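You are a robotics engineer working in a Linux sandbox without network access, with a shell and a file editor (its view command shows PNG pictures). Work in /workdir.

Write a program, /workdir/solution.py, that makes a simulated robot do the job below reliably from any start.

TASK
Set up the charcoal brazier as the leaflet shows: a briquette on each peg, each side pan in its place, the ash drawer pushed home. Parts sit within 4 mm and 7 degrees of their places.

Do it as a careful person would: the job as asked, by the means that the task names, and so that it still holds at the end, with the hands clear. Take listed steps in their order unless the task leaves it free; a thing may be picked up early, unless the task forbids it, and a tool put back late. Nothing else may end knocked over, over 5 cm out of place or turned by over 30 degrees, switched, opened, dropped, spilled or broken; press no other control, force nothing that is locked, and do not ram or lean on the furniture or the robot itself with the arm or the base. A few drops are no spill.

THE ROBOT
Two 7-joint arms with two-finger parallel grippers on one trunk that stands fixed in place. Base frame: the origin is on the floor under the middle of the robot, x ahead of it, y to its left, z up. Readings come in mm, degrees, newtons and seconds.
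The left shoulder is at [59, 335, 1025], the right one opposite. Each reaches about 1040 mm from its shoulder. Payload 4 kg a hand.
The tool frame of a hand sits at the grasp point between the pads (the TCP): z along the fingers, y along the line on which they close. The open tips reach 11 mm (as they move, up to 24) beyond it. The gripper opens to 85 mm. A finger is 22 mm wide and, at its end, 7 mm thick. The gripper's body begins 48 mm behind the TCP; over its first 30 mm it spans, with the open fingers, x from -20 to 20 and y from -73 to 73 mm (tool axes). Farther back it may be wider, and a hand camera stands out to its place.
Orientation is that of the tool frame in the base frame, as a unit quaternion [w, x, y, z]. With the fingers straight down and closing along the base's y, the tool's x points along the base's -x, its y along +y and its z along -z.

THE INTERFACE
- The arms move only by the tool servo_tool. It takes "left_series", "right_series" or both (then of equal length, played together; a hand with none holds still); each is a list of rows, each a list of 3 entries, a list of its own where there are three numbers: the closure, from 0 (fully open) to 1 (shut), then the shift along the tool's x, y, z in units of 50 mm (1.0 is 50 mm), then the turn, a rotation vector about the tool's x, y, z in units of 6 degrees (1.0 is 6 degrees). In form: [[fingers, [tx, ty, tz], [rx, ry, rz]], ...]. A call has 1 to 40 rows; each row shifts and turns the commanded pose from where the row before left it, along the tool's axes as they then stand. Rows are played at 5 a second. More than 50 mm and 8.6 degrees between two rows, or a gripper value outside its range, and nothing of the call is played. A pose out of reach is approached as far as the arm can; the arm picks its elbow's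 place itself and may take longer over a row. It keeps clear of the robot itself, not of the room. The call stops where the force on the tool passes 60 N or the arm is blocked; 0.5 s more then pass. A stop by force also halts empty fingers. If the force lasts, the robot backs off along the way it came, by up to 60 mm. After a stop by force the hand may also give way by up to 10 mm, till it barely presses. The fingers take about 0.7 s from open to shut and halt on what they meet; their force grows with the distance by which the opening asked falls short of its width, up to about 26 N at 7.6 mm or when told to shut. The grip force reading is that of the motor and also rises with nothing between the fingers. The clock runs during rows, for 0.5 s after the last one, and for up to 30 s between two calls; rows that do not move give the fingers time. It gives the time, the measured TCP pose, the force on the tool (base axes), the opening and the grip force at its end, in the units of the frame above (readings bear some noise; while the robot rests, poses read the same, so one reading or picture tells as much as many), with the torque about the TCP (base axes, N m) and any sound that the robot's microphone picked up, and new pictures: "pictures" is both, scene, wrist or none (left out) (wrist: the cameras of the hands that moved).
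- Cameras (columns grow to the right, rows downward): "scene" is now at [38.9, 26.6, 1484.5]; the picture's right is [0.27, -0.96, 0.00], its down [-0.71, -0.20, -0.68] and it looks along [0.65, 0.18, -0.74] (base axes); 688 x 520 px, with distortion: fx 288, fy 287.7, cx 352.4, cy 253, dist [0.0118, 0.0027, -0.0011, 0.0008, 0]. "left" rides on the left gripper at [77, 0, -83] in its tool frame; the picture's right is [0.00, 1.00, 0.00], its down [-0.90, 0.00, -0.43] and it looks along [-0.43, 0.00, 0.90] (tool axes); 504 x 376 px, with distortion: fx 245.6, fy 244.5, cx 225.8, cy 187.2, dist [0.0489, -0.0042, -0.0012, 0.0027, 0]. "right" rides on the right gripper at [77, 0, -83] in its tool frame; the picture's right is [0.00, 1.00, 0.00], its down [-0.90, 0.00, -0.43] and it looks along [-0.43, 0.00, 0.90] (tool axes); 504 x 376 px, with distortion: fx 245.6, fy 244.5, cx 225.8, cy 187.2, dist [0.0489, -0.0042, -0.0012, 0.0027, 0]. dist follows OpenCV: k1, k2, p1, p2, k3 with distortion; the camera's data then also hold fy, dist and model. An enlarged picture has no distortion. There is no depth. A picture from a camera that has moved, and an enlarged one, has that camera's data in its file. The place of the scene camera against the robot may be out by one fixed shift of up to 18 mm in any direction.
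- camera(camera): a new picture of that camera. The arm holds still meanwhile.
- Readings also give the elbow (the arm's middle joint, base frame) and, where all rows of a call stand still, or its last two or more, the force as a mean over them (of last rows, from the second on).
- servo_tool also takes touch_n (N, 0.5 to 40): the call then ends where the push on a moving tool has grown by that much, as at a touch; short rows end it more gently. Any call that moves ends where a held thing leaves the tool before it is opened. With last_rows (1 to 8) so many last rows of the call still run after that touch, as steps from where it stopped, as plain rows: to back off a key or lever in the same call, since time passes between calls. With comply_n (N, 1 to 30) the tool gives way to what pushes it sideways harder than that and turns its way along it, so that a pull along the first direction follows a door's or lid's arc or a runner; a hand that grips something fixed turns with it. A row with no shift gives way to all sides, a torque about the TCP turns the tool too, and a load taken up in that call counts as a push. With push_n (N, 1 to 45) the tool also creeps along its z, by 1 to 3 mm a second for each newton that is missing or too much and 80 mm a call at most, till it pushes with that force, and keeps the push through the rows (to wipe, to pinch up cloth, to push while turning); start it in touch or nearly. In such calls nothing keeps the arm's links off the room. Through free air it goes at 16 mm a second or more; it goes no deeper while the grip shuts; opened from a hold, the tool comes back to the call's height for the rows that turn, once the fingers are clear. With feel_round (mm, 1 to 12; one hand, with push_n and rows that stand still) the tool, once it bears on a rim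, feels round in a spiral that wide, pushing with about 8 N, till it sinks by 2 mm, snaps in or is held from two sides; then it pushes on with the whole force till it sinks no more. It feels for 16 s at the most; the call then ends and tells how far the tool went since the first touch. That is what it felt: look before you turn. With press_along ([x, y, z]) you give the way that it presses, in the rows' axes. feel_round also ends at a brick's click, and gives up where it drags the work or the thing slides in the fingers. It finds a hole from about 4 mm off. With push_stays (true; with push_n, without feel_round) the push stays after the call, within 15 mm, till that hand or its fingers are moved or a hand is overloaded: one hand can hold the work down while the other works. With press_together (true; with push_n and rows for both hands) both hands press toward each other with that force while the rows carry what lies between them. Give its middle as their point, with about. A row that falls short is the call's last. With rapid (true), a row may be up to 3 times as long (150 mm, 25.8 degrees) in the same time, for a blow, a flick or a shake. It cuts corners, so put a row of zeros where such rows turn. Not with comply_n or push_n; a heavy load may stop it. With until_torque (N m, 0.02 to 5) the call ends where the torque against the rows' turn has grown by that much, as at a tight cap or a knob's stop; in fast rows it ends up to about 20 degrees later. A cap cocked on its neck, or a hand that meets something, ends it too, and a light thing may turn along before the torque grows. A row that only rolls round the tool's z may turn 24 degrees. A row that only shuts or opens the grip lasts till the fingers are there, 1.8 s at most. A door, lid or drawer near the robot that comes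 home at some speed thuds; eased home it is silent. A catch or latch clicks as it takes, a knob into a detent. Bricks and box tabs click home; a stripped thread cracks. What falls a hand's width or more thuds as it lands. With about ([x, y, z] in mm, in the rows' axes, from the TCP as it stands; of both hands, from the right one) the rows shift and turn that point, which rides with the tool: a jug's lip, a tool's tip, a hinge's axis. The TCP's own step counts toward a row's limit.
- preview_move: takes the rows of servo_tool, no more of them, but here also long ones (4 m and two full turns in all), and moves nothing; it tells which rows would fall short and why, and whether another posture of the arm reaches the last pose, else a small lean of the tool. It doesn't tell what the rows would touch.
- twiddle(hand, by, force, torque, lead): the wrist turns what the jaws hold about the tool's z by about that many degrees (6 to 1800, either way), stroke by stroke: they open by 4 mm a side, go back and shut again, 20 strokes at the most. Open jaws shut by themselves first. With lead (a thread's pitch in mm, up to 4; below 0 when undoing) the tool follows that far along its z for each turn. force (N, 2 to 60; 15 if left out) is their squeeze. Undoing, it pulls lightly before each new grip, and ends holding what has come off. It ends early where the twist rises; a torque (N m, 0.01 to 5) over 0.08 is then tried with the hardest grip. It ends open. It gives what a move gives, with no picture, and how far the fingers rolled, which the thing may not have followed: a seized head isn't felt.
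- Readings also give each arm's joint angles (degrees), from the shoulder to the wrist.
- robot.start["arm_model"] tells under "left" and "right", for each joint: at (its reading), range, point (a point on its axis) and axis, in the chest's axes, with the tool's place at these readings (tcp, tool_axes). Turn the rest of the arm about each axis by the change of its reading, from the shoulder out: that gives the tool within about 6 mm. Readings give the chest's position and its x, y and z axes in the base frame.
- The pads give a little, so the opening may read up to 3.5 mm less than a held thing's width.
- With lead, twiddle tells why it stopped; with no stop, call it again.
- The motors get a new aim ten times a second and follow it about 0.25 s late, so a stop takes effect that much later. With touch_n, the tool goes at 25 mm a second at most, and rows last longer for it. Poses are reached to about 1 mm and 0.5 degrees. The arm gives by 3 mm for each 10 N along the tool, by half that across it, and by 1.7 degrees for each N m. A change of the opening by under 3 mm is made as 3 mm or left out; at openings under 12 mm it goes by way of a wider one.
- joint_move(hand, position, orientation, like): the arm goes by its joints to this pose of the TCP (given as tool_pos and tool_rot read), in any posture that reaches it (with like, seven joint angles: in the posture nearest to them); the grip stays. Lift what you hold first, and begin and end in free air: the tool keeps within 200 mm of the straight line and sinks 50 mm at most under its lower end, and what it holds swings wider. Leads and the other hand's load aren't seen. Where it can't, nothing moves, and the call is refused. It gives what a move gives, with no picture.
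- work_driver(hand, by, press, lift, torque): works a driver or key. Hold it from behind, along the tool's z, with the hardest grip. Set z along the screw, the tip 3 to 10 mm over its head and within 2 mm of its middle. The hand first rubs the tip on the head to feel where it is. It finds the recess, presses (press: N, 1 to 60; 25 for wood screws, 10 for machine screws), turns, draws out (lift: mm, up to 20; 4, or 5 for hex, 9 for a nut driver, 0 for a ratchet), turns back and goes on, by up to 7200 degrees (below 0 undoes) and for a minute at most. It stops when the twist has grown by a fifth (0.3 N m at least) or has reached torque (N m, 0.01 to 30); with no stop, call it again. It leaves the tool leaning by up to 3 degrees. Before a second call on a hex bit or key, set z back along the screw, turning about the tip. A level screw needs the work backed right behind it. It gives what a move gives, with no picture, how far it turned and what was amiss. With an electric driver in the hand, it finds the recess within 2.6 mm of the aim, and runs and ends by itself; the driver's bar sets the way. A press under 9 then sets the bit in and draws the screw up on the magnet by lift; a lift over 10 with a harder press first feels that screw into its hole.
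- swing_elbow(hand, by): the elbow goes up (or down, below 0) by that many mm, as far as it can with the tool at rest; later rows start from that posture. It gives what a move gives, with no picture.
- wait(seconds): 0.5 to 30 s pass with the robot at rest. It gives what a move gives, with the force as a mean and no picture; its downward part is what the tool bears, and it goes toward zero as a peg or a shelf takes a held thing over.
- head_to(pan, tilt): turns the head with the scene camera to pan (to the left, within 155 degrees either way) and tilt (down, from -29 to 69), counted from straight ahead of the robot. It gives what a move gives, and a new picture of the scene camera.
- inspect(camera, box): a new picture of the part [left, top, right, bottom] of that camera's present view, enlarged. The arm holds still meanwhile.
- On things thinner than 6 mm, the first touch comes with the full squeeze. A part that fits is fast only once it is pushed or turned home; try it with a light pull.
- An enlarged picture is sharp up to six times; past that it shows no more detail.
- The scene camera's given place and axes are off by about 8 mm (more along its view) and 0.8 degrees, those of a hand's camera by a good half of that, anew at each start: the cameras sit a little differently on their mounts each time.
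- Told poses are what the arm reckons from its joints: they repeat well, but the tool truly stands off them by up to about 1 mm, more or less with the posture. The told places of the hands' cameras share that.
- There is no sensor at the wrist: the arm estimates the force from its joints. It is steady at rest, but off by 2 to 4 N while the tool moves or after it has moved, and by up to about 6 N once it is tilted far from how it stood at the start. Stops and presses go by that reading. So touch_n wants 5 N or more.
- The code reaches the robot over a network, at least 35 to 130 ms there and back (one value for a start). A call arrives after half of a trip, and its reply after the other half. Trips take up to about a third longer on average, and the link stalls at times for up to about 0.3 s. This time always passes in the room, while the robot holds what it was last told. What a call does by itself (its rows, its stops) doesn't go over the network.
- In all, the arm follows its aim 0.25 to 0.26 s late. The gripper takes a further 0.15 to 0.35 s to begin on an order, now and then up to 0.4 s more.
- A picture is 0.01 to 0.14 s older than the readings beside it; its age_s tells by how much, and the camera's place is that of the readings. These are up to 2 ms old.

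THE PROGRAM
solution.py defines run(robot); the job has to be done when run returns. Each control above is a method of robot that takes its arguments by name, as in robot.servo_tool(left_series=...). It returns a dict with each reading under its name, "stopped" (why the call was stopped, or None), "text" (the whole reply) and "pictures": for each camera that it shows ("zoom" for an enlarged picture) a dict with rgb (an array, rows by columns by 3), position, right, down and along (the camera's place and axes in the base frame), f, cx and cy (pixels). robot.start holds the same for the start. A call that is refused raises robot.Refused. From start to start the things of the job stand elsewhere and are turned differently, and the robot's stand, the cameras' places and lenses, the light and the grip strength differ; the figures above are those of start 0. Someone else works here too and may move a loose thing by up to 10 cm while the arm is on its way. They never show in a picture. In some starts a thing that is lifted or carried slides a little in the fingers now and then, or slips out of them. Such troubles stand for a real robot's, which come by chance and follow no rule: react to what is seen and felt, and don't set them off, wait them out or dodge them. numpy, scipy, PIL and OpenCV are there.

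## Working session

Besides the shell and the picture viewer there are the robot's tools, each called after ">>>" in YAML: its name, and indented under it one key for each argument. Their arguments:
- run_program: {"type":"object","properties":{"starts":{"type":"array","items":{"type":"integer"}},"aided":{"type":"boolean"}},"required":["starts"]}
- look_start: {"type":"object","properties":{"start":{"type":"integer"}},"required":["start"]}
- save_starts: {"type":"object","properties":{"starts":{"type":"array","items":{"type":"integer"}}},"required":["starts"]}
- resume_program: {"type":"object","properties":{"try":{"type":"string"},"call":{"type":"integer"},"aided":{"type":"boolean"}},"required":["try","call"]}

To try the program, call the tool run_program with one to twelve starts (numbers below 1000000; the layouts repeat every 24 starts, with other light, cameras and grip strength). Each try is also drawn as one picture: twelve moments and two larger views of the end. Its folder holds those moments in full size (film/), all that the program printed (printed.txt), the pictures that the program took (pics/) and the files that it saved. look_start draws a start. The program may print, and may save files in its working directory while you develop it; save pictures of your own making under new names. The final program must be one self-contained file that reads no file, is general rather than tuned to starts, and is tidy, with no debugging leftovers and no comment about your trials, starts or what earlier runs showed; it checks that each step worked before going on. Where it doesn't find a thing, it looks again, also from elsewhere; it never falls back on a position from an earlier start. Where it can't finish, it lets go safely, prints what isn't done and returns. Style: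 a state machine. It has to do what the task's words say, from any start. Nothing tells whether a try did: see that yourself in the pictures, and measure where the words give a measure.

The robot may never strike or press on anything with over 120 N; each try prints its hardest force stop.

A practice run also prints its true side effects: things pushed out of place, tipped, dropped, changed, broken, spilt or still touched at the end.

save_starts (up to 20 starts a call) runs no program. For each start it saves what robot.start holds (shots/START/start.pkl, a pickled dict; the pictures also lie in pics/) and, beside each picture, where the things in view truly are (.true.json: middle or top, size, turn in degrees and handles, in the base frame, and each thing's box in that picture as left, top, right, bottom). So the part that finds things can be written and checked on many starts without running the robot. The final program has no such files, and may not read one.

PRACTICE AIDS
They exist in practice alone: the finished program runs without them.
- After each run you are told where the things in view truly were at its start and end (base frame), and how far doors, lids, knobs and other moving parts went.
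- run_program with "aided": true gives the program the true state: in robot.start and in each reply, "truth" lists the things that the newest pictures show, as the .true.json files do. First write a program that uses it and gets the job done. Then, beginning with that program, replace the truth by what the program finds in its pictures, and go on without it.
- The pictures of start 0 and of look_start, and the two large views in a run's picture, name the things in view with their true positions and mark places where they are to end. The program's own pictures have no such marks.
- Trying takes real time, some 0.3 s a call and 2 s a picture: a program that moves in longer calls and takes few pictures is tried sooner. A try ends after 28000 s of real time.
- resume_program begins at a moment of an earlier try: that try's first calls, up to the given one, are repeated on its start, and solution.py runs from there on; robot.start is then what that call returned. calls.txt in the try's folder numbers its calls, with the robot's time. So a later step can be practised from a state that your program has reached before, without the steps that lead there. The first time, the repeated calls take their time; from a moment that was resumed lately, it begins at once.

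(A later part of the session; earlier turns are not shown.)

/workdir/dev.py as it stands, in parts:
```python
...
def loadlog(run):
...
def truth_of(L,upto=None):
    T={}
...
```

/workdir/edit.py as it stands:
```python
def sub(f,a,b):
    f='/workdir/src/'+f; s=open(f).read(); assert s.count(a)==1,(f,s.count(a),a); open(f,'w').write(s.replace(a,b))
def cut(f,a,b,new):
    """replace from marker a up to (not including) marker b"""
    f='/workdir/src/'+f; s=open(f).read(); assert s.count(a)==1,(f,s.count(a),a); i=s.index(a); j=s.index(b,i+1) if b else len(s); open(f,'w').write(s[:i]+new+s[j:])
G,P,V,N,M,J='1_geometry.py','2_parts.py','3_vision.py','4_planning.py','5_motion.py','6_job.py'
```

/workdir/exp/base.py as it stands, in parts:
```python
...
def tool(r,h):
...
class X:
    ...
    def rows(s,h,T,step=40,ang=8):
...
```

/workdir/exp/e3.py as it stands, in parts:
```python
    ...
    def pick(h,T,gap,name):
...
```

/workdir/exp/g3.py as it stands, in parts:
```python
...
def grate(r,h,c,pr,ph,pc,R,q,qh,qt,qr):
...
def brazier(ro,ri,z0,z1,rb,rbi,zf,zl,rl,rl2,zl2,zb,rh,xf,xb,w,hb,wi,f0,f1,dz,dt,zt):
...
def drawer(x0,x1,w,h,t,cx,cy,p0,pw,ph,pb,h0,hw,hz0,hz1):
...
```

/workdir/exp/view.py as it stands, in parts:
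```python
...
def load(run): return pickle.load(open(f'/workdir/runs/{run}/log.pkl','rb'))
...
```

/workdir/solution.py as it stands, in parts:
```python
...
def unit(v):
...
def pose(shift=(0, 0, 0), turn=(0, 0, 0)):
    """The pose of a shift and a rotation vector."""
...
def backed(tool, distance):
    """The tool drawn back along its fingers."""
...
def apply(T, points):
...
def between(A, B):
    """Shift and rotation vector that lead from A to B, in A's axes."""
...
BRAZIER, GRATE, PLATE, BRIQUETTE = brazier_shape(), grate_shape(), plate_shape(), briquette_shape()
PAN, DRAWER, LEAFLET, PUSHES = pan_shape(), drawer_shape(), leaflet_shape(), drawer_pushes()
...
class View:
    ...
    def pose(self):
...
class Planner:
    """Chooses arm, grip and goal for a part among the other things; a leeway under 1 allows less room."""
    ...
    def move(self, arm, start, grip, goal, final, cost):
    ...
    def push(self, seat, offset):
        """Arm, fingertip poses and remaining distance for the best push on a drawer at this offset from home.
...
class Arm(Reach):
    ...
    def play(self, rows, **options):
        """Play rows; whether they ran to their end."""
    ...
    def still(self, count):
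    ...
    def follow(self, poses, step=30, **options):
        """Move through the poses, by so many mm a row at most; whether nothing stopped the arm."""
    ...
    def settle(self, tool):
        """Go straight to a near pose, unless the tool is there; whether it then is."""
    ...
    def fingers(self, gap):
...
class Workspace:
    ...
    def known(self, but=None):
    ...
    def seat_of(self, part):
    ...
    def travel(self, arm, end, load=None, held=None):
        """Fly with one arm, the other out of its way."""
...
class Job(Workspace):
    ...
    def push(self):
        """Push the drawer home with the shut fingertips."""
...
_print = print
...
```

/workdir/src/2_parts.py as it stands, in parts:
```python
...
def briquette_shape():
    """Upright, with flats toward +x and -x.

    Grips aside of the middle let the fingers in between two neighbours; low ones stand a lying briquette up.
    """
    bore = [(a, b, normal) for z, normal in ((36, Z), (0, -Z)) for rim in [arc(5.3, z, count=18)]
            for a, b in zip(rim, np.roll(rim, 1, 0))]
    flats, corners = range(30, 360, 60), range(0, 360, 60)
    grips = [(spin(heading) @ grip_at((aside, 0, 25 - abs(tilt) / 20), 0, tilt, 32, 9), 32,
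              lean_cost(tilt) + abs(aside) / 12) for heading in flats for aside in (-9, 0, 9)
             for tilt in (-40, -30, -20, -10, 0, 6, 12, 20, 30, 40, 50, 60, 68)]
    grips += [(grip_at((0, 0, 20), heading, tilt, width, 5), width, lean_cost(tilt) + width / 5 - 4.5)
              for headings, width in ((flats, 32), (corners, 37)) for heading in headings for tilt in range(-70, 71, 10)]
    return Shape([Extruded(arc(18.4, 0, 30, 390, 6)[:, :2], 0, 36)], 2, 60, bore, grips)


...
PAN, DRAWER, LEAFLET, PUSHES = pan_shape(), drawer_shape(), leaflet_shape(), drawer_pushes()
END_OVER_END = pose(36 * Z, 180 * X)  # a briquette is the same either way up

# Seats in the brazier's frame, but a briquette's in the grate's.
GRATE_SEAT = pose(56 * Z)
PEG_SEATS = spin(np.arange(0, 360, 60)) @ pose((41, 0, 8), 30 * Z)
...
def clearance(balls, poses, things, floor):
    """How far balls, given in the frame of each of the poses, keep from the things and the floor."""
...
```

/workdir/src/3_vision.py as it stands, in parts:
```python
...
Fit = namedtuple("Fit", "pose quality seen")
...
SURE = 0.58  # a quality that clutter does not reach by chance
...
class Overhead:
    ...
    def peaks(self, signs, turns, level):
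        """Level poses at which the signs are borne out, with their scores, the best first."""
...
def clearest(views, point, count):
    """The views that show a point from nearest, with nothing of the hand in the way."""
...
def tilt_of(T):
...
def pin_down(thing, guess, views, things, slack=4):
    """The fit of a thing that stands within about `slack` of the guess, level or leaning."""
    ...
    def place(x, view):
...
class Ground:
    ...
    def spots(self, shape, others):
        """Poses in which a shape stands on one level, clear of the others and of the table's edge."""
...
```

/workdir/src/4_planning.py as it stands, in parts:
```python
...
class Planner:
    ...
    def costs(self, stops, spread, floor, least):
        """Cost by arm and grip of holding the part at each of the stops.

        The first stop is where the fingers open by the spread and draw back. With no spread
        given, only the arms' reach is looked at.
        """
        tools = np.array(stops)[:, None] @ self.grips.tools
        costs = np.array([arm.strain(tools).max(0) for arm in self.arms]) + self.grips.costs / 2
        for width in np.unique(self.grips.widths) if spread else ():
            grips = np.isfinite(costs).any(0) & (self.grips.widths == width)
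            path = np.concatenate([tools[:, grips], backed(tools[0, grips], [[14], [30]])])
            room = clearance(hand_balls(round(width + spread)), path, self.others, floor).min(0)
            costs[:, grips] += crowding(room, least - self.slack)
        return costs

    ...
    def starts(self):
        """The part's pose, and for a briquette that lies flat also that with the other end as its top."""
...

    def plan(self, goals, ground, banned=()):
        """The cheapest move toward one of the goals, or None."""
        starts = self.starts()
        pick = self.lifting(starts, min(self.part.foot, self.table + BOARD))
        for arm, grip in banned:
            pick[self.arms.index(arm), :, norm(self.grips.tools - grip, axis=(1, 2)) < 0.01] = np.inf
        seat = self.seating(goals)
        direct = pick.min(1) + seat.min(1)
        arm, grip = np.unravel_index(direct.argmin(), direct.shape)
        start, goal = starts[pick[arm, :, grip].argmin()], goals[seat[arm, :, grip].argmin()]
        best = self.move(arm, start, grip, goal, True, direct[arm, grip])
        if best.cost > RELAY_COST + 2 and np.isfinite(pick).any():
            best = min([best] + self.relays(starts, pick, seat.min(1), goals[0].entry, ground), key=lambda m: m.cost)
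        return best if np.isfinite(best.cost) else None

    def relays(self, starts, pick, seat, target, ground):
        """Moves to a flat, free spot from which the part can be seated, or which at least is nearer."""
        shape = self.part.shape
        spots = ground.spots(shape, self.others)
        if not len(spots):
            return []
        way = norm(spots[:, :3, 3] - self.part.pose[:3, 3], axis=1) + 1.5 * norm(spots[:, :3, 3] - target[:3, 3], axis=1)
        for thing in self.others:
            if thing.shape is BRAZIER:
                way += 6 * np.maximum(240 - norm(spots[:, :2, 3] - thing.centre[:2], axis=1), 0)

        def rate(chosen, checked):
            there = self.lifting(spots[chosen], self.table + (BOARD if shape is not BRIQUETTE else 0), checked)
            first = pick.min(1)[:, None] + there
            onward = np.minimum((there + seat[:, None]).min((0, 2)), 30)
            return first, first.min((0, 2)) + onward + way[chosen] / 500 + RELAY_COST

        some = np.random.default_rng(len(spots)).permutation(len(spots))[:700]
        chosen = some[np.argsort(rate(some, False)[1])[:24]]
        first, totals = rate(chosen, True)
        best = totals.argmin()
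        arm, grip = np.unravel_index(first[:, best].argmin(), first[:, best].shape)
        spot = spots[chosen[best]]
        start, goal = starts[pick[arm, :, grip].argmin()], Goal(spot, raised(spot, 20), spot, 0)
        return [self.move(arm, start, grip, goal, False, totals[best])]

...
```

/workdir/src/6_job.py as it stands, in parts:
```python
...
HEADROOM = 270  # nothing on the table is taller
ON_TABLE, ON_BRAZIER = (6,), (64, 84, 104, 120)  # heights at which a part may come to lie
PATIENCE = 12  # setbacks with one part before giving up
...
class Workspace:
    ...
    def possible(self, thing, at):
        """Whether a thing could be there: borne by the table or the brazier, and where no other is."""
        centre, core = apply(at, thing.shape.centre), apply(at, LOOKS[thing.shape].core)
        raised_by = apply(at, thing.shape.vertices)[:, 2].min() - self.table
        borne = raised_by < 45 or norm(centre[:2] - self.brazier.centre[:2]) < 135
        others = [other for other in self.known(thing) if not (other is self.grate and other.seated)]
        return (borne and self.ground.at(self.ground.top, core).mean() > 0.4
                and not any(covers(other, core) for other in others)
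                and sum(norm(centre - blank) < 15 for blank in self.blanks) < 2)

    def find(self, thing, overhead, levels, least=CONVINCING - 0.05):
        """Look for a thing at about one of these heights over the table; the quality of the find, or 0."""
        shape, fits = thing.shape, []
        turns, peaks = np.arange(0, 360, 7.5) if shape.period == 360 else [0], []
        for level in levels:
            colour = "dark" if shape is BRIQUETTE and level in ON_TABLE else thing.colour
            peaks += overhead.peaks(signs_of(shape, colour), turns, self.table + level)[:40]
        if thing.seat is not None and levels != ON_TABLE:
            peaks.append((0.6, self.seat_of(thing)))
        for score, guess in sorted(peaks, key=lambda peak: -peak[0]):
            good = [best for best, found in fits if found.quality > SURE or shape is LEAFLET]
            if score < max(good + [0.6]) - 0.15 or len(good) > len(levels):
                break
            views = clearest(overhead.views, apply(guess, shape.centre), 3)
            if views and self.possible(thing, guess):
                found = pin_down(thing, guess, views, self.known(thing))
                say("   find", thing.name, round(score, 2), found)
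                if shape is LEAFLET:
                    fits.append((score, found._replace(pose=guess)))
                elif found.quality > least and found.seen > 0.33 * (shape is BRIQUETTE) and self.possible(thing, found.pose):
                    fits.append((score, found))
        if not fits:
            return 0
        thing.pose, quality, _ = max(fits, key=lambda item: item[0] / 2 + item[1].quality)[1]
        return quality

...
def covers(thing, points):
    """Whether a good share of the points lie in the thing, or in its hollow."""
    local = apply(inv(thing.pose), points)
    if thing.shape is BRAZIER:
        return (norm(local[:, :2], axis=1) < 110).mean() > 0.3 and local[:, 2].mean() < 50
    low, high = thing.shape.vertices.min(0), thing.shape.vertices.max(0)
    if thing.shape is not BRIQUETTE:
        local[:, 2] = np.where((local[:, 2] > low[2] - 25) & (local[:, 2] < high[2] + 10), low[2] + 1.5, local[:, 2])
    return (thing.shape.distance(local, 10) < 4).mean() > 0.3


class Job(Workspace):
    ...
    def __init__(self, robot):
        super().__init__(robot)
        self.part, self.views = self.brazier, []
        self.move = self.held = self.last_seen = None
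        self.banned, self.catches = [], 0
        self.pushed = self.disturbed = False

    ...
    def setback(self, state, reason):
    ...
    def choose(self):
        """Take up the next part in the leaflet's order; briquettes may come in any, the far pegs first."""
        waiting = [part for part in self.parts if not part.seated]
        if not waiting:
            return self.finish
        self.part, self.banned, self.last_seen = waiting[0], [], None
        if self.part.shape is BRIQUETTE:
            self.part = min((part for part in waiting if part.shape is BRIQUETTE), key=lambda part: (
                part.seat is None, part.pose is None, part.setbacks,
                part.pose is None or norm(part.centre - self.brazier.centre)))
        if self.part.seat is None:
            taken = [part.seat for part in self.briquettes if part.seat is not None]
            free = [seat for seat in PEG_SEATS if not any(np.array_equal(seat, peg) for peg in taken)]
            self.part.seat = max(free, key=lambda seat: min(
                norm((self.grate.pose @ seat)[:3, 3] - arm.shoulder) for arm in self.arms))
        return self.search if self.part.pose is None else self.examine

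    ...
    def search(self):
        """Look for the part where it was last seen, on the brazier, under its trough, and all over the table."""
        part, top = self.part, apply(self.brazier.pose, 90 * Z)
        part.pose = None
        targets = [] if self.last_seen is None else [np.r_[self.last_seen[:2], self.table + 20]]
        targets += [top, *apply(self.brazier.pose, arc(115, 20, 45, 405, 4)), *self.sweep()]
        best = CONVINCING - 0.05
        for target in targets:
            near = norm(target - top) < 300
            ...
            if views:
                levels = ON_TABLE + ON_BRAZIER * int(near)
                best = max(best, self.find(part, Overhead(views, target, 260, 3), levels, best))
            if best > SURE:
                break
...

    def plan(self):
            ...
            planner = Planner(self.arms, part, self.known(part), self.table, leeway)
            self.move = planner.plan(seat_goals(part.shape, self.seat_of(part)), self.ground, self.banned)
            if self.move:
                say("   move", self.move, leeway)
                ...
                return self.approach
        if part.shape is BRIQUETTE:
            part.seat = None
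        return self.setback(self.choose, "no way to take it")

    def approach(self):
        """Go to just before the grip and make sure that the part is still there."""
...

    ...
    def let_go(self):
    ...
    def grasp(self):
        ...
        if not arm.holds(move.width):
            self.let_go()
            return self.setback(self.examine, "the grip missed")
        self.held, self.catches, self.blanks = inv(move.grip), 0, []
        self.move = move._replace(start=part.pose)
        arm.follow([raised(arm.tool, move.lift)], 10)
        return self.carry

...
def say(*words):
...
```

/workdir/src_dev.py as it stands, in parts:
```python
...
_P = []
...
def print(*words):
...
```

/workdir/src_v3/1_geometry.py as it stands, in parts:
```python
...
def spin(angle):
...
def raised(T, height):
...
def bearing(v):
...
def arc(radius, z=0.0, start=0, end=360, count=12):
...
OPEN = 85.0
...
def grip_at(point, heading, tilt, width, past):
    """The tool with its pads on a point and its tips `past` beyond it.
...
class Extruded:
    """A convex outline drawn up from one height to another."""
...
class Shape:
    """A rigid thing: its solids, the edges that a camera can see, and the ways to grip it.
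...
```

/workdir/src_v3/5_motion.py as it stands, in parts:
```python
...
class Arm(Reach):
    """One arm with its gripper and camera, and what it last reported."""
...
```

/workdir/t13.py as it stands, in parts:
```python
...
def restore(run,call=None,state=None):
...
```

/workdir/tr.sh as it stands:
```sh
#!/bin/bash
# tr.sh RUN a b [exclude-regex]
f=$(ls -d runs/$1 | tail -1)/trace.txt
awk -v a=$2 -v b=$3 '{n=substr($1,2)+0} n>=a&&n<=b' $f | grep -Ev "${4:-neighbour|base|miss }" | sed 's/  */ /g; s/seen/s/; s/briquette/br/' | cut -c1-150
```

```bash
cd /workdir && ./tr.sh 013_start54 619 650 'neighbour|base'; python3 - <<'E'
import sys; sys.path.insert(0,'/workdir')
from dev import *
L=loadlog('013_start54')
for i in range(594,642):
    if isinstance(L[i][2],dict):
        for t in L[i][2].get('truth') or []:
            if 'plate' in t['name'] and i in(595,596,598,600,601,602,603,605,606,609,610,611,612,619,628,630,632,634,640): print(i,L[i][0],t['centre'],t['foot_top_z'],t['yaw'],t['tilt'])
print([ (t['centre']) for t in truth_of(L) if t['name']=='charcoal brazier'])
E
./tr.sh 013_start54 60 100 | grep brazier
```

```text
[619] examine grill plate q0.84 s0.76 at[719.4 157.6 843.4] yaw-59.8 tilt0.0
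[619] miss kimchi pan [ 2. 2.2 -2.2] -0.5 0.3
[619] miss corn pan [ 0.8 -1.6 -2. ] -0.1 0.2
[619] miss chilli pan [ 1.3 -0.7 -0.1] 1.2 1.3
[619] miss garlic pan [ 1.4 0.1 -0.8] 0.3 1.3
[619] miss grill plate [ 2.7 1.8 -0.4] 0.1 0.0
[619] move left tilt15 w20 at[ 2. 1. 31.] c0.1 off0 1
[624] near q0.91 s0.79 at[719.3 157.9 843.3] yaw-59.8 tilt0.2 [-0.3 0.1 -0.1 0.1 0.1 -0. ]
[626] gap 19.6 31.7
[630] in hand q0.87 s0.67 at[718.1 161.4 866.8] yaw-59.8 tilt0.6 [-0.2 0.9 -1.1 0.3 -0.2 0.2]
[632] lowered 0 False 19.6
[641] examine grill plate q0.84 s0.76 at[718. 160.4 844.1] yaw-60.3 tilt0.0
[641] miss kimchi pan [ 1.7 1.7 -2.5] -0.1 1.0
[641] miss corn pan [-0.4 -1.1 -2.3] -1.0 0.5
[641] miss chilli pan [ 0.5 -0.8 0. ] 0.4 1.3
[641] miss garlic pan [ 1.1 0.4 -0.6] 0.6 1.1
[641] miss grill plate [-0.2 0.4 0.3] -0.3 0.0
[647] examine ash drawer q0.59 s0.42 at[578.5 520.5 748.4] yaw-91.1 tilt0.0
[647] move left tilt20 w16 at[-84. -0. 11.] c0.9 off2 1
595 servo_tool [783.0, 614.0, 773.0] [747.0, 798.0] 61.0 0
596 servo_tool [783.0, 615.0, 797.0] [772.0, 823.0] 61.0 1
598 servo_tool [718.0, 163.0, 888.0] [862.0, 913.0] 0.0 0
600 servo_tool [717.0, 162.0, 891.0] [866.0, 916.0] 0.0 0
601 servo_tool [717.0, 162.0, 891.0] [866.0, 916.0] 0.0 0
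602 servo_tool [716.0, 162.0, 872.0] [838.0, 907.0] 1.0 5
603 servo_tool [715.0, 163.0, 891.0] [859.0, 924.0] 0.0 4
605 servo_tool [715.0, 163.0, 892.0] [864.0, 920.0] 0.0 2
606 servo_tool [715.0, 163.0, 873.0] [836.0, 909.0] 0.0 6
609 servo_tool [717.0, 158.0, 890.0] [861.0, 919.0] 0.0 2
610 servo_tool [718.0, 158.0, 866.0] [842.0, 891.0] 0.0 0
611 servo_tool [718.0, 158.0, 866.0] [842.0, 891.0] 0.0 0
612 servo_tool [718.0, 158.0, 866.0] [842.0, 891.0] 0.0 0
619 camera [718.0, 158.0, 866.0] [842.0, 891.0] 0.0 0
628 preview_move [718.0, 159.0, 892.0] [867.0, 917.0] 0.0 0
630 camera [717.0, 161.0, 891.0] [865.0, 916.0] 0.0 0
632 servo_tool [717.0, 161.0, 867.0] [842.0, 891.0] 0.0 0
634 servo_tool [717.0, 161.0, 866.0] [842.0, 891.0] 0.0 0
640 servo_tool [717.0, 161.0, 866.0] [842.0, 891.0] 0.0 0
[[718.0, 160.0, 794.0]]
[82] brazier q0.69 s0.42 at[717.5 160.3 741.8] yaw-90.0 tilt0.0 [-0.1 -0.6 -1.4 -0.2 0.1 -0.1] [ 0.9 -2.7 -1.4 -0.3 -0.1 -0.2]
```

```bash
cd /workdir && cat > hook_drop.py <<'E'


_DONE = set()


def DEV_HOOK(job, state):
    name = state.__name__
    if name == 'choose' and not job.drawer.seated and 'drawer' in _MODE:
        job.part = job.drawer
        return job.examine
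    if name == 'choose' and 'drawer' in _MODE and 'shove' not in _DONE:
        _DONE.add('shove')
        seat = job.seat_of(job.drawer)
        arm, (start, level, last), end = Planner(job.arms, job.drawer, job.known(job.drawer), job.table).push(seat, np.array([-2., 0, 0]))
        arm.fingers(0)
        job.travel(arm, backed(start, 30)); arm.settle(start)
        for d in (0, 4, 8, 12, 16):
            arm.aim = arm.tool
            arm.follow([pose(d * seat[:3, 0]) @ last], 3)
            r = job.robot.camera(camera=arm.side)
            _print('shove', d, between(seat, arm.tool)[:3] - between(seat, last)[:3], arm.reply[f'{arm.side}_ft_force'],
                   [(t['name'][:5], t['centre']) for t in r.get('truth', []) if t['name'] in ('ash drawer', 'charcoal brazier')])
        clear = pose(-20 * seat[:3, 0]) @ arm.tool
        arm.follow([clear, backed(clear, 30)], 12)
        job.disturbed = True
    if name == 'carry' and job.move.final:
        part = job.part
        key = {GRATE: 'grate', PLATE: 'plate', DRAWER: 'dr'}.get(part.shape) or \
            ('b%d' % sum(b.seated for b in job.briquettes) if part.shape is BRIQUETTE else part.name[:4])
        if key in _MODE and key not in _DONE:
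            _DONE.add(key)
            def drop():
                rng = np.random.default_rng(int(abs(part.pose[0, 3]) * 100))
                arm, entry = job.move.arm, job.move.goal.entry
                away = unit((job.move.start[:3, 3] - entry[:3, 3]) * [1, 1, 0])
                at = pose(away * rng.uniform(20, 130)) @ entry
                at[2, 3] = job.table + 135
                job.travel(arm, at @ inv(job.held), part, job.held)
                arm.fingers(arm.gap + 10)
                arm.play(arm.still(5))
                B = job.brazier.pose
                _print('DROP', key, apply(inv(B), at[:3, 3]).round(), '->', [(apply(inv(B), np.array(t['centre'])).round(), t['tilt']) for t in arm.reply.get('truth', [])
                       if part.name[:5] in t['name'] and np.linalg.norm(np.array(t['centre'][:2]) - at[:2, 3]) < 70][:3])
                return job.dropped
            return drop
    return state
E
cat build.py; python3 build.py && (cat hook_drop.py; echo "_MODE = {'drawer','grate','b1','b4','corn','garl','plate'}") >> solution.py && python3 -c "import solution"
```

```text
import sys,glob
s=''.join(open(f).read() for f in sorted(glob.glob('/workdir/src/*.py')))
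if 'final' not in sys.argv: s+=open('/workdir/src_dev.py').read()
for f in sys.argv[1:]:
    if f.endswith('.py'): s+='\n\n'+open(f).read()
compile(s,'solution.py','exec'); open('/workdir/solution.py','w').write(s); print(len(s.splitlines()),'lines')
1830 lines
```

>>> run_program:
  starts: [76,80,87,90]
  aided: true

```text
start 76: the program ran to its end; ended at 3659 s after 1124 calls; force stops 0; side effects: none; picture: runs/014_start76/film.png
truly, at the start (base frame, mm): charcoal brazier middle [691.0, 157.0, 794.0], turned -93.0 degrees; ash drawer middle [560.0, 586.0, 765.0], turned 89.0 degrees; fire grate middle [719.0, 408.0, 770.0], turned -86.0 degrees; charcoal briquette middle [570.0, -220.0, 766.0], turned -90.0 degrees; charcoal briquette middle [588.0, -280.0, 766.0], turned -27.0 degrees; charcoal briquette middle [680.0, -220.0, 766.0], turned -68.0 degrees; charcoal briquette middle [711.0, -302.0, 763.0], turned -75.0 degrees; charcoal briquette middle [924.0, -43.0, 758.0], turned -73.0 degrees; charcoal briquette middle [890.0, -299.0, 758.0], turned -127.0 degrees; corn side pan middle [740.0, -90.0, 766.0], turned -90.0 degrees; kimchi side pan middle [584.0, -90.0, 766.0], turned -90.0 degrees; garlic side pan middle [923.0, -143.0, 763.0], turned 177.0 degrees; chilli side pan middle [662.0, -90.0, 766.0], turned -90.0 degrees; domed grill plate middle [866.0, 612.0, 772.0], turned -105.0 degrees
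truly, at the end (base frame, mm): charcoal brazier middle [691.0, 157.0, 794.0], turned -93.0 degrees; ash drawer middle [768.0, 396.0, 786.0], turned -116.0 degrees; fire grate middle [719.0, 407.0, 770.0], turned -86.0 degrees; charcoal briquette middle [570.0, -220.0, 766.0], turned -90.0 degrees; charcoal briquette middle [588.0, -280.0, 766.0], turned -27.0 degrees; charcoal briquette middle [680.0, -220.0, 766.0], turned -68.0 degrees; charcoal briquette middle [711.0, -302.0, 763.0], turned -75.0 degrees; charcoal briquette middle [924.0, -43.0, 758.0], turned -73.0 degrees; charcoal briquette middle [890.0, -299.0, 758.0], turned -127.0 degrees; corn side pan middle [740.0, -90.0, 766.0], turned -90.0 degrees; kimchi side pan middle [584.0, -90.0, 766.0], turned -90.0 degrees; garlic side pan middle [923.0, -143.0, 763.0], turned 177.0 degrees; chilli side pan middle [662.0, -90.0, 766.0], turned -90.0 degrees; domed grill plate middle [866.0, 612.0, 772.0], turned -105.0 degrees
[102] ash drawer: it slipped out of the fingers
[125] joint_move None
[167] ash drawer: it slipped out of the fingers
[294] ash drawer: not where it was
[333] joint_move None
[425] joint_move None
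[427] ash drawer: not where it was
[546] ash drawer: not where it was
[563] ash drawer: not where it was
[684] ash drawer: not where it was
[725] joint_move None
[807] ash drawer: not where it was
[927] ash drawer: not where it was
[942] ash drawer: not where it was
[1002] ash drawer: not where it was
[1121] ash drawer: not where it was
[1124] Not done: fire grate, briquette 1, briquette 2, briquette 3, briquette 4, briquette 5, briquette 6, kimchi pan, corn pan, chilli pan, garlic pan, grill plate, ash drawer
calls 1125 cpu 1736

start 80: the program ran to its end; ended at 1182 s after 681 calls; force stops 0; side effects: none; picture: runs/014_start80/film.png
truly, at the start (base frame, mm): charcoal brazier middle [677.0, 164.0, 794.0], turned -86.0 degrees; ash drawer middle [593.0, 500.0, 765.0], turned -90.0 degrees; fire grate middle [720.0, 382.0, 770.0], turned -90.0 degrees; charcoal briquette middle [570.0, -220.0, 766.0], turned -90.0 degrees; charcoal briquette middle [542.0, -303.0, 763.0], turned 158.0 degrees; charcoal briquette middle [617.0, -267.0, 766.0], turned 0.0 degrees; charcoal briquette middle [738.0, -250.0, 766.0], turned -154.0 degrees; charcoal briquette middle [915.0, -15.0, 758.0], turned -134.0 degrees; charcoal briquette middle [935.0, -313.0, 758.0], turned -152.0 degrees; corn side pan middle [740.0, -90.0, 766.0], turned -90.0 degrees; kimchi side pan middle [584.0, -90.0, 766.0], turned -90.0 degrees; garlic side pan middle [929.0, -200.0, 763.0], turned -17.0 degrees; chilli side pan middle [662.0, -90.0, 766.0], turned -90.0 degrees; domed grill plate middle [810.0, 627.0, 771.0], turned 123.0 degrees; pan board middle [708.0, -145.0, 744.0], turned -90.0 degrees
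truly, at the end (base frame, mm): charcoal brazier middle [677.0, 163.0, 794.0], turned -86.0 degrees; ash drawer middle [612.0, 471.0, 765.0], turned -90.0 degrees; fire grate middle [720.0, 381.0, 770.0], turned -90.0 degrees; charcoal briquette middle [570.0, -220.0, 766.0], turned -90.0 degrees; charcoal briquette middle [542.0, -303.0, 763.0], turned 158.0 degrees; charcoal briquette middle [617.0, -267.0, 766.0], turned 0.0 degrees; charcoal briquette middle [738.0, -250.0, 766.0], turned -154.0 degrees; charcoal briquette middle [915.0, -15.0, 758.0], turned -134.0 degrees; charcoal briquette middle [935.0, -313.0, 758.0], turned -152.0 degrees; corn side pan middle [740.0, -90.0, 766.0], turned -90.0 degrees; kimchi side pan middle [584.0, -90.0, 766.0], turned -90.0 degrees; garlic side pan middle [929.0, -200.0, 763.0], turned -17.0 degrees; chilli side pan middle [662.0, -90.0, 766.0], turned -90.0 degrees; domed grill plate middle [810.0, 628.0, 771.0], turned 123.0 degrees
9] ash drawer: it caught on the way in
[372] ash drawer: it caught on the way in
[375] ash drawer: it caught on the way in
[378] ash drawer: it caught on the way in
[381] ash drawer: it caught on the way in
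[385] ash drawer: it caught on the way in
[388] ash drawer: it caught on the way in
[388] ash drawer: it does not go in
[416] ash drawer: it caught on the way in
[419] ash drawer: it caught on the way in
[422] ash drawer: it caught on the way in
[425] ash drawer: it caught on the way in
[428] ash drawer: it caught on the way in
[431] ash drawer: it caught on the way in
[434] ash drawer: it caught on the way in
[434] ash drawer: it does not go in
[462] ash drawer: it caught on the way in
[466] ash drawer: it caught on the way in
[469] ash drawer: it caught on the way in
[473] ash drawer: it caught on the way in
[477] ash drawer: it caught on the way in
[480] ash drawer: it caught on the way in
[483] ash drawer: it caught on the way in
[483] ash drawer: it does not go in
[510] ash drawer: it caught on the way in
[513] ash drawer: it caught on the way in
[516] ash drawer: it caught on the way in
[519] ash drawer: it caught on the way in
[522] ash drawer: it caught on the way in
[525] ash drawer: it caught on the way in
[528] ash drawer: it caught on the way in
[528] ash drawer: it does not go in
[556] ash drawer: it caught on the way in
[559] ash drawer: it caught on the way in
[562] ash drawer: it caught on the way in
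[565] ash drawer: it caught on the way in
[568] ash drawer: it caught on the way in
[571] ash drawer: it caught on the way in
[574] ash drawer: it caught on the way in
[574] ash drawer: it does not go in
[604] ash drawer: it caught on the way in
[608] ash drawer: it caught on the way in
[612] ash drawer: it caught on the way in
[616] ash drawer: it caught on the way in
[619] ash drawer: it caught on the way in
[622] ash drawer: it caught on the way in
[625] ash drawer: it caught on the way in
[625] ash drawer: it does not go in
[653] ash drawer: it caught on the way in
[656] ash drawer: it caught on the way in
[660] ash drawer: it caught on the way in
[663] ash drawer: it caught on the way in
[666] ash drawer: it caught on the way in
[669] ash drawer: it caught on the way in
[673] ash drawer: it caught on the way in
[673] ash drawer: it does not go in
[681] Not done: fire grate, briquette 1, briquette 2, briquette 3, briquette 4, briquette 5, briquette 6, kimchi pan, corn pan, chilli pan, garlic pan, grill plate, ash drawer
calls 682 cpu 99

start 87: the program ran to its end; ended at 2524 s after 860 calls; force stops 0; side effects: none; picture: runs/014_start87/film.png
truly, at the start (base frame, mm): charcoal brazier middle [704.0, 167.0, 794.0], turned -92.0 degrees; ash drawer middle [617.0, 550.0, 765.0], turned -99.0 degrees; fire grate middle [724.0, 413.0, 770.0], turned -99.0 degrees; charcoal briquette middle [574.0, -247.0, 766.0], turned -86.0 degrees; charcoal briquette middle [659.0, -256.0, 766.0], turned -165.0 degrees; charcoal briquette middle [538.0, -306.0, 764.0], turned 136.0 degrees; charcoal briquette middle [737.0, -297.0, 766.0], turned -153.0 degrees; charcoal briquette middle [751.0, -222.0, 766.0], turned -74.0 degrees; charcoal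 briquette middle [824.0, -251.0, 766.0], turned -86.0 degrees; corn side pan middle [734.0, -105.0, 766.0], turned -86.0 degrees; kimchi side pan middle [579.0, -116.0, 766.0], turned -86.0 degrees; garlic side pan middle [877.0, -90.0, 764.0], turned 82.0 degrees; chilli side pan middle [657.0, -111.0, 766.0], turned -86.0 degrees; domed grill plate middle [817.0, 546.0, 772.0], turned -99.0 degrees
truly, at the end (base frame, mm): charcoal brazier middle [704.0, 167.0, 794.0], turned -92.0 degrees; ash drawer middle [718.0, 452.0, 796.0], turned -95.0 degrees; fire grate middle [724.0, 410.0, 770.0], turned -99.0 degrees; charcoal briquette middle [574.0, -247.0, 766.0], turned -86.0 degrees; charcoal briquette middle [659.0, -256.0, 766.0], turned -165.0 degrees; charcoal briquette middle [538.0, -306.0, 764.0], turned 136.0 degrees; charcoal briquette middle [737.0, -297.0, 766.0], turned -153.0 degrees; charcoal briquette middle [751.0, -222.0, 766.0], turned -74.0 degrees; charcoal briquette middle [824.0, -251.0, 766.0], turned -86.0 degrees; corn side pan middle [734.0, -105.0, 766.0], turned -86.0 degrees; kimchi side pan middle [579.0, -116.0, 766.0], turned -86.0 degrees; garlic side pan middle [877.0, -90.0, 764.0], turned 82.0 degrees; chilli side pan middle [657.0, -111.0, 766.0], turned -86.0 degrees; domed grill plate middle [817.0, 545.0, 772.0], turned -99.0 degrees
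[102] ash drawer: it caught on the way in
[106] ash drawer: it caught on the way in
[110] ash drawer: it caught on the way in
[114] ash drawer: it caught on the way in
[117] ash drawer: it caught on the way in
[121] ash drawer: it caught on the way in
[125] ash drawer: it caught on the way in
[125] ash drawer: it does not go in
[153] ash drawer: it slipped out of the fingers
[184] ash drawer: it caught on the way in
[187] ash drawer: it caught on the way in
[191] ash drawer: it caught on the way in
[195] ash drawer: it caught on the way in
[199] ash drawer: it caught on the way in
[203] ash drawer: it caught on the way in
[207] ash drawer: it caught on the way in
[207] ash drawer: it does not go in
[233] ash drawer: it slipped out of the fingers
[354] ash drawer: not where it was
[473] ash drawer: not where it was
[543] joint_move None
[600] ash drawer: not where it was
[624] ash drawer: not where it was
[745] ash drawer: not where it was
[858] ash drawer: not found
[860] Not done: fire grate, briquette 1, briquette 2, briquette 3, briquette 4, briquette 5, briquette 6, kimchi pan, corn pan, chilli pan, garlic pan, grill plate, ash drawer
calls 861 cpu 1039

start 90: the program ran to its end; ended at 1244 s after 616 calls; force stops 0; side effects: none; picture: runs/014_start90/film.png
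truly, at the start (base frame, mm): charcoal brazier middle [405.0, 618.0, 794.0], turned -46.0 degrees; ash drawer middle [-10.0, 829.0, 765.0], turned 138.0 degrees; fire grate middle [231.0, 774.0, 770.0], turned -49.0 degrees; charcoal briquette middle [629.0, 250.0, 766.0], turned -40.0 degrees; charcoal briquette middle [676.0, 280.0, 766.0], turned 47.0 degrees; charcoal briquette middle [636.0, 326.0, 766.0], turned -23.0 degrees; charcoal briquette middle [707.0, 333.0, 766.0], turned -12.0 degrees; charcoal briquette middle [852.0, 402.0, 758.0], turned 127.0 degrees; charcoal briquette middle [818.0, 558.0, 758.0], turned -120.0 degrees; corn side pan middle [587.0, 460.0, 766.0], turned -45.0 degrees; kimchi side pan middle [363.0, 384.0, 763.0], turned 132.0 degrees; garlic side pan middle [642.0, 515.0, 766.0], turned -45.0 degrees; chilli side pan middle [532.0, 405.0, 766.0], turned -45.0 degrees; domed grill plate middle [119.0, 978.0, 772.0], turned 124.0 degrees; pan board middle [603.0, 398.0, 744.0], turned -45.0 degrees
truly, at the end (base frame, mm): charcoal brazier middle [405.0, 618.0, 794.0], turned -46.0 degrees; ash drawer middle [-76.0, 859.0, 763.0], turned 156.0 degrees; fire grate middle [233.0, 772.0, 770.0], turned -49.0 degrees; charcoal briquette middle [629.0, 250.0, 766.0], turned -40.0 degrees; charcoal briquette middle [676.0, 280.0, 766.0], turned 47.0 degrees; charcoal briquette middle [636.0, 326.0, 766.0], turned -23.0 degrees; charcoal briquette middle [707.0, 333.0, 766.0], turned -12.0 degrees; charcoal briquette middle [852.0, 402.0, 758.0], turned 127.0 degrees; charcoal briquette middle [818.0, 558.0, 758.0], turned -120.0 degrees; corn side pan middle [587.0, 460.0, 766.0], turned -45.0 degrees; kimchi side pan middle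 [363.0, 384.0, 763.0], turned 132.0 degrees; garlic side pan middle [642.0, 515.0, 766.0], turned -45.0 degrees; chilli side pan middle [532.0, 405.0, 766.0], turned -45.0 degrees; domed grill plate middle [119.0, 977.0, 772.0], turned 123.0 degrees; grate board middle [167.0, 828.0, 744.0], turned -49.0 degrees
ash drawer: it caught on the way in
[167] ash drawer: it does not go in
[195] ash drawer: it caught on the way in
[198] ash drawer: it caught on the way in
[201] ash drawer: it caught on the way in
[205] ash drawer: it caught on the way in
[208] ash drawer: it caught on the way in
[211] ash drawer: it caught on the way in
[215] ash drawer: it caught on the way in
[215] ash drawer: it does not go in
[241] ash drawer: the arm does not get to the goal
[269] ash drawer: the arm does not get to the goal
[296] ash drawer: the arm does not get to the goal
[327] ash drawer: it caught on the way in
[330] ash drawer: it caught on the way in
[333] ash drawer: it caught on the way in
[336] ash drawer: it caught on the way in
[340] ash drawer: it caught on the way in
[343] ash drawer: it caught on the way in
[346] ash drawer: it caught on the way in
[346] ash drawer: it does not go in
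[375] ash drawer: it caught on the way in
[379] ash drawer: it caught on the way in
[382] ash drawer: it caught on the way in
[386] ash drawer: it caught on the way in
[389] ash drawer: it caught on the way in
[392] ash drawer: it caught on the way in
[396] ash drawer: it caught on the way in
[396] ash drawer: it does not go in
[425] ash drawer: it caught on the way in
[428] ash drawer: it caught on the way in
[431] ash drawer: it caught on the way in
[435] ash drawer: it caught on the way in
[438] ash drawer: it caught on the way in
[441] ash drawer: it caught on the way in
[444] ash drawer: it caught on the way in
[444] ash drawer: it does not go in
[474] ash drawer: it caught on the way in
[478] ash drawer: it caught on the way in
[481] ash drawer: it caught on the way in
[485] ash drawer: it caught on the way in
[488] ash drawer: it caught on the way in
[491] ash drawer: it caught on the way in
[494] ash drawer: it caught on the way in
[494] ash drawer: it does not go in
[523] ash drawer: it caught on the way in
[526] ash drawer: it caught on the way in
[530] ash drawer: it caught on the way in
[534] ash drawer: it caught on the way in
[538] ash drawer: it caught on the way in
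[541] ash drawer: it caught on the way in
[545] ash drawer: it caught on the way in
[545] ash drawer: it does not go in
[573] ash drawer: the arm does not get to the goal
[605] ash drawer: the arm does not get to the goal
[616] Not done: fire grate, briquette 1, briquette 2, briquette 3, briquette 4, briquette 5, briquette 6, kimchi pan, corn pan, chilli pan, garlic pan, grill plate, ash drawer
calls 617 cpu 94
```

```bash
cd /workdir && cat > t26.py <<'E'
import pickle,glob,numpy as np
for run in sorted(glob.glob('runs/0*/log.pkl')):
    if run<'runs/009': continue
    L=pickle.load(open(run,'rb')); prev=-9
    for i,(n,kw,r) in enumerate(L):
        if isinstance(r,dict) and 'left the tool' in (r.get('stopped') or ''):
            if i-prev>3:
                h='left' if 'left_series' in kw else 'right'
                k=max(j for j in range(i) if L[j][0]=='servo_tool' and h+'_series' in L[j][1] and L[j][1][h+'_series'][0][0]==1 and all(sum(map(abs,x[1]))==0 for x in L[j][1][h+'_series']))
                g=L[k][2]; d=np.subtract(r[h+'_tool_pos'],g[h+'_tool_pos'])
                print(run[5:-8],i,'gap',g[h+'_finger_gap'],'calls since',i-k,'dt %.1f'%(r['t']-g['t']),'moved xy %.0f z %.0f'%(np.hypot(*d[:2]),d[2]),r['stopped'][:18],len(kw[h+'_series']),'F',np.round(r[h+'_ft_force']))
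            prev=i
E
python3 t26.py; ./tr.sh 014_start76 88 175 'neighbour|base|miss |find'
```

```text
010_start1 198 gap 31.9 calls since 3 dt 2.9 moved xy 75 z 37 stopped in row 5 ( 32 F [ 0. -0.  0.]
010_start1 416 gap 42.5 calls since 3 dt 3.2 moved xy 77 z 59 stopped in row 6 ( 18 F [-1.  0.  1.]
010_start5 180 gap 32.0 calls since 3 dt 4.1 moved xy 156 z 48 stopped in row 10  26 F [-2. -0. -1.]
011_start24 153 gap 31.8 calls since 3 dt 3.1 moved xy 85 z 60 stopped in row 6 ( 32 F [-2.  0.  1.]
012_start40 97 gap 13.6 calls since 3 dt 3.7 moved xy 63 z 121 stopped in row 8 ( 23 F [2. 1. 0.]
013_start50 96 gap 14.0 calls since 3 dt 3.2 moved xy 1 z 109 stopped in row 5 ( 23 F [ 0. -2. -1.]
013_start54 487 gap 42.8 calls since 1 dt 1.7 moved xy 0 z 25 stopped in row 4 ( 4 F [ 0. -1. -1.]
014_start80 147 gap 16.0 calls since 3 dt 3.1 moved xy 65 z 43 stopped in row 6 ( 13 F [ 1. -1.  1.]
[88] examine ash drawer q0.70 s0.42 at[560.3 585.9 747.1] yaw89.2 tilt0.0
[88] move left tilt8 w2 at[-45. -41. 11.] c2.3 off2 1
[93] near q0.70 s0.27 at[559.1 586.1 746.6] yaw89.3 tilt0.0 [ 0.1 1.2 -0.5 -0. 0. 0.1]
[96] gap 3.2 19.6
[102] !! ash drawer: it slipped out of the fingers
[125] !! joint_move None
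[130] examine ash drawer q0.64 s0.30 at[754.9 388.1 770.5] yaw-97.4 tilt32.6
[130] move left tilt10 w6 at[-66. 30. 22.] c9.0 via[666. 533. 748.] 1
[135] near q0.75 s0.32 at[753.5 388.4 770.2] yaw-97.4 tilt32.4 [-0.1 -1.1 -1. 0.2 0. 0. ]
[138] gap 7.2 23.0
[142] in hand q0.59 s0.11 at[666.1 533.7 768.4] yaw15.2 tilt0.6 [-0.2 0.5 0.8 0.7 -0. 0.1]
[143] lowered 1.1 True 7.2
[152] examine ash drawer q0.63 s0.41 at[665.1 534.4 747. ] yaw14.8 tilt0.0
[152] move left tilt8 w2 at[-45. -41. 11.] c2.3 off2 1
[157] near q0.70 s0.26 at[664.3 534.1 746.7] yaw14.7 tilt0.2 [-0.9 -0.1 -0.4 -0.1 -0.1 -0.1]
[161] gap 3.2 19.5
[167] !! ash drawer: it slipped out of the fingers
```

```bash
cd /workdir && cat > e.py <<'E'
from edit import *
# end-face grips and lying relays
sub(P,'''    Grips aside of the middle let the fingers in between two neighbours; low ones stand a lying briquette up.
''','''    Grips aside of the middle let the fingers in between two neighbours, low ones stand a lying
    briquette up, and those on its ends get it out of a narrow place.
''')
sub(P,'''    return Shape([Extruded(arc(18.4''','''    grips += [(pose(18 * Z) @ spin(heading) @ pose(turn=side * X) @ grip_at((0, 0, 0), 0, 0, 36, 3), 36, 3)
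              for heading in range(0, 360, 15) for side in (-90, 90)]
    return Shape([Extruded(arc(18.4''')
sub(P,'''END_OVER_END = pose(36 * Z, 180 * X)  # a briquette is the same either way up
''','''END_OVER_END = pose(36 * Z, 180 * X)  # a briquette is the same either way up
ON_ITS_SIDE = pose((-18, 0, 16), 90 * Y)
''')
sub(N,'''        for width in np.unique(self.grips.widths) if spread else ():
''','''        costs[:, abs(tools[0, :, 2, 1]) > 0.8] = np.inf  # no finger gets under a part
        for width in np.unique(self.grips.widths) if spread else ():
''')
sub(N,'''    def plan(self, goals, ground, banned=()):
        """The cheapest move toward one of the goals, or None."""''','''    def plan(self, goals, ground, banned, due):
        """The cheapest move toward one of the goals, or None; a part that is not due is only put aside."""''')
sub(N,"direct = pick.min(1) + seat.min(1)\n","direct = pick.min(1) + seat.min(1) + (0 if due else np.inf)\n")
cut(N,'''        way = norm(spots[:, :3, 3] - self.part.pose''','''        def rate(''','''        if shape is BRIQUETTE and tilt_of(starts[0]) > 45:
            spots[::3] = spots[::3] @ spin(60 * np.arange(len(spots[::3]))) @ ON_ITS_SIDE
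        places = spots[:, :3, 3]
        way = norm(places - self.part.centre, axis=1) + 1.5 * norm(places - target[:3, 3], axis=1)
        for thing in self.others:
            way += 6 * np.maximum(thing.shape.radius + shape.radius + 60 - norm(places - thing.centre, axis=1), 0)

''')
sub(J,'''ON_TABLE, ON_BRAZIER = (6,), (64, 84, 104, 120)  # heights at which a part may come to lie''',
'''ON_TABLE, ON_PART, ON_BRAZIER = (6,), (40,), (64, 84, 104, 120)  # heights at which a part may come to lie''')
sub(J,"borne = raised_by < 45 or","borne = raised_by < 55 or")
sub(J,"if shape is BRIQUETTE and level in ON_TABLE else","if shape is BRIQUETTE and level not in ON_BRAZIER else")
sub(J,"levels = ON_TABLE + ON_BRAZIER * int(near)","levels = ON_TABLE + ON_PART + ON_BRAZIER * int(near)")
sub(J,"(local[:, 2] < high[2] + 10)","(local[:, 2] < high[2] + 2)")
cut(J,'''        for score, guess in sorted(peaks''','''        if not fits:''','''        peaks = [peak for peak in sorted(peaks, key=lambda peak: -peak[0]) if self.possible(thing, peak[1])]
        for score, guess in peaks[:10]:
            good = [best for best, found in fits if found.quality > SURE or shape is LEAFLET]
            if score < max(good + [0.6]) - 0.15 or len(good) > 1 + len(levels) // 3:
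                break
            views = clearest(overhead.views, apply(guess, shape.centre), 3)
            found = pin_down(thing, guess, views, self.known(thing)) if views else Fit(guess, 0, 0)
            say("   find", thing.name, round(score, 2), found)
            if shape is LEAFLET:
                fits.append((score, found._replace(pose=guess)))
            elif found.quality > least and found.seen > 0.33 * (shape is BRIQUETTE) and self.possible(thing, found.pose):
                fits.append((score, found))
''')
sub(J,'''        self.part, self.views = self.brazier, []
''','''        self.part = self.due = self.brazier  # the part in hand, and the one whose turn it is
        self.views = []
''')
sub(J,'''        if self.part.seat is None:
            taken''','''        self.due = self.part
        if self.part.seat is None:
            taken''')
sub(J,"self.ground, self.banned)\n","self.ground, self.banned, part is self.due)\n")
cut(J,'''        if part.shape is BRIQUETTE:
            part.seat = None
''','''    def approach(self):''','''        return self.setback(self.make_room, "no way to take it")

    def make_room(self):
        """Turn to a loose part next to the one that is due, to put it aside; among briquettes, to the next."""
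        due = self.due
        if due.shape is BRIQUETTE:
            due.seat = None
        close = [part for part in self.parts
                 if not (part is due or part.seated or part.pose is None or part.shape is BRIQUETTE)
                 and clearance(due.shape.skin + [0, 0, 0, 30], due.pose, [part], -np.inf) < 0]
        if not close:
            return self.choose
        self.part, self.banned = min(close, key=lambda part: part.setbacks), []
        return self.examine

''')
sub(J,'''        self.let_go()
        return self.examine if part.setbacks <= PATIENCE else self.finish
''','''        self.let_go()
        if part.setbacks > PATIENCE:
            return self.finish
        return self.examine if part is self.due else self.choose
''')
E
python3 e.py && cat > hook_drop.py <<'E'


_DONE = set()


def DEV_HOOK(job, state):
    name = state.__name__
    if name == 'finish' and job.drawer.seated and 'shove' in _MODE:
        seat = job.seat_of(job.drawer)
        arm, (start, level, last), end = Planner(job.arms, job.drawer, job.known(job.drawer), job.table).push(seat, np.array([-2., 0, 0]))
        arm.fingers(0)
        job.travel(arm, backed(start, 30)); arm.settle(start)
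        for d in (0, 4, 8, 12, 16):
            arm.follow([pose(d * seat[:3, 0]) @ last], 3)
            r = job.robot.camera(camera=arm.side)
            _print('shove', d, (between(seat, arm.tool)[:3] - between(seat, last)[:3]).round(1), arm.reply[f'{arm.side}_ft_force'],
                   [t['centre'][:2] for t in r.get('truth', []) if t['name'] in ('ash drawer', 'charcoal brazier')])
        clear = pose(-20 * seat[:3, 0]) @ arm.tool
        arm.follow([clear, backed(clear, 30)], 12)
    if name == 'carry' and job.move.final:
        part = job.part
        key = {GRATE: 'grate', PLATE: 'plate', DRAWER: 'drawer'}.get(part.shape) or \
            ('b%d' % sum(b.seated for b in job.briquettes) if part.shape is BRIQUETTE else part.name[:4])
        if key in _MODE and key not in _DONE:
            _DONE.add(key)
            arm, rng = job.move.arm, np.random.default_rng(int(abs(part.pose[0, 3]) * 100))
            def play(rows, **options):
                if len(rows) < 12:
                    return Arm.play(arm, rows, **options)
                del arm.play
                n = min(int(rng.integers(*_ROWS)), len(rows) - 5)
                arm.closure = float(np.clip(1 - (arm.gap + 14) / OPEN, 0, 1))
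                Arm.play(arm, rows[:n] + [[arm.closure] + r[1:] for r in rows[n:n + 2]] + arm.still(4))
                arm.lost = True
                r = job.robot.camera(camera=arm.side)
                _print(f'[{len(_P[0].log) - 1}] DROP', key, n, 'from', (arm.tool @ job.held)[:3, 3].round(), '->',
                       [(t['centre'], t['tilt']) for t in r.get('truth', [])
                        if (part.name[:5] if part.shape is not PLATE else 'plate') in t['name'] and np.linalg.norm(np.array(t['centre'][:2]) - arm.tool[:2, 3]) < 90][:2])
                return False
            arm.play = play
    return state
E
cat > t27.py <<'E'
from t13 import *
job,L,S,cams=restore('013_start53',0,'choose'); del L
job.grate.pose=job.seat_of(job.grate); job.grate.seated=True
b=job.briquettes[0]; b.seat=PEG_SEATS[0]; job.part=job.due=b
pans=job.parts[7:11]; A,B=pans[0],pans[2]; print(len(BRIQUETTE.grips.tools),norm(A.centre-B.centre))
mid=(A.pose[:3,3]+B.pose[:3,3])/2+A.pose[:3,0]*11; mid[2]=job.table+8; yaw=bearing(A.pose[:3,0])
cases={'gap up %d'%a:pose(mid)@spin(yaw+a) for a in (0,15,30)}
cases.update({'gap lying %d'%a:pose(mid)@spin(yaw+a)@ON_ITS_SIDE for a in (0,90)})
cases['on pan lying']=raised(A.pose@pose(11*X)@spin(40)@ON_ITS_SIDE,34)
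cases.update({'trough %d'%a:job.brazier.pose@spin(-70)@pose((105,0,84))@spin(a)@ON_ITS_SIDE for a in (0,90)})
for name,T in cases.items():
    b.pose=T; b.seat=PEG_SEATS[0]; b.setbacks=0; job.part=b; t=time.time(); ok=job.possible(b,T); st=job.plan(); m=job.move
    print(name,'possible',ok,st.__name__, m and (m.arm.side,m.width,round(m.opening-m.width),m.final,round(m.cost,1),'tilt',tilt_of(m.goal.rest).round()),f'{time.time()-t:.0f}s')
    if not m:
        st=st(); print('  ',job.part.name,st.__name__); st=job.plan(); m=job.move; print('  ',st.__name__,m and (m.final,m.goal.rest[:3,3].round(),round(m.cost,1)))
E
python3 t27.py
```

```text
462 80.6431745559635
gap up 0 possible True approach ('right', np.int64(37), 12, True, np.float64(3.7), 'tilt', np.float64(0.0)) 1s
gap up 15 possible True approach ('right', np.int64(32), 6, True, np.float64(1.6), 'tilt', np.float64(0.0)) 4s
gap up 30 possible True approach ('right', np.int64(32), 12, True, np.float64(0.5), 'tilt', np.float64(0.0)) 2s
gap lying 0 possible True approach ('right', np.int64(37), 6, False, np.float64(12.9), 'tilt', np.float64(0.0)) 11s
gap lying 90 possible True approach ('right', np.int64(36), 12, False, np.float64(11.7), 'tilt', np.float64(90.0)) 3s
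on pan lying possible True approach ('right', np.int64(36), 12, False, np.float64(9.8), 'tilt', np.float64(90.0)) 3s
trough 0 possible True approach ('right', np.int64(37), 12, False, np.float64(9.7), 'tilt', np.float64(0.0)) 4s
trough 90 possible True approach ('right', np.int64(36), 12, False, np.float64(9.4), 'tilt', np.float64(90.0)) 3s
```

```bash
cd /workdir && python3 - <<'E'
from edit import *
sub(P,"36, 3), 36, 3)","36, 3), 36, 5)")
E
python3 build.py && (cat hook_drop.py; echo "_MODE = {'shove','grate','b0','b1','b2','b3','b4','corn','garl','plate','drawer'}; _ROWS = (4, 13)") >> solution.py && python3 -c "import solution"
```

```text
1852 lines
```

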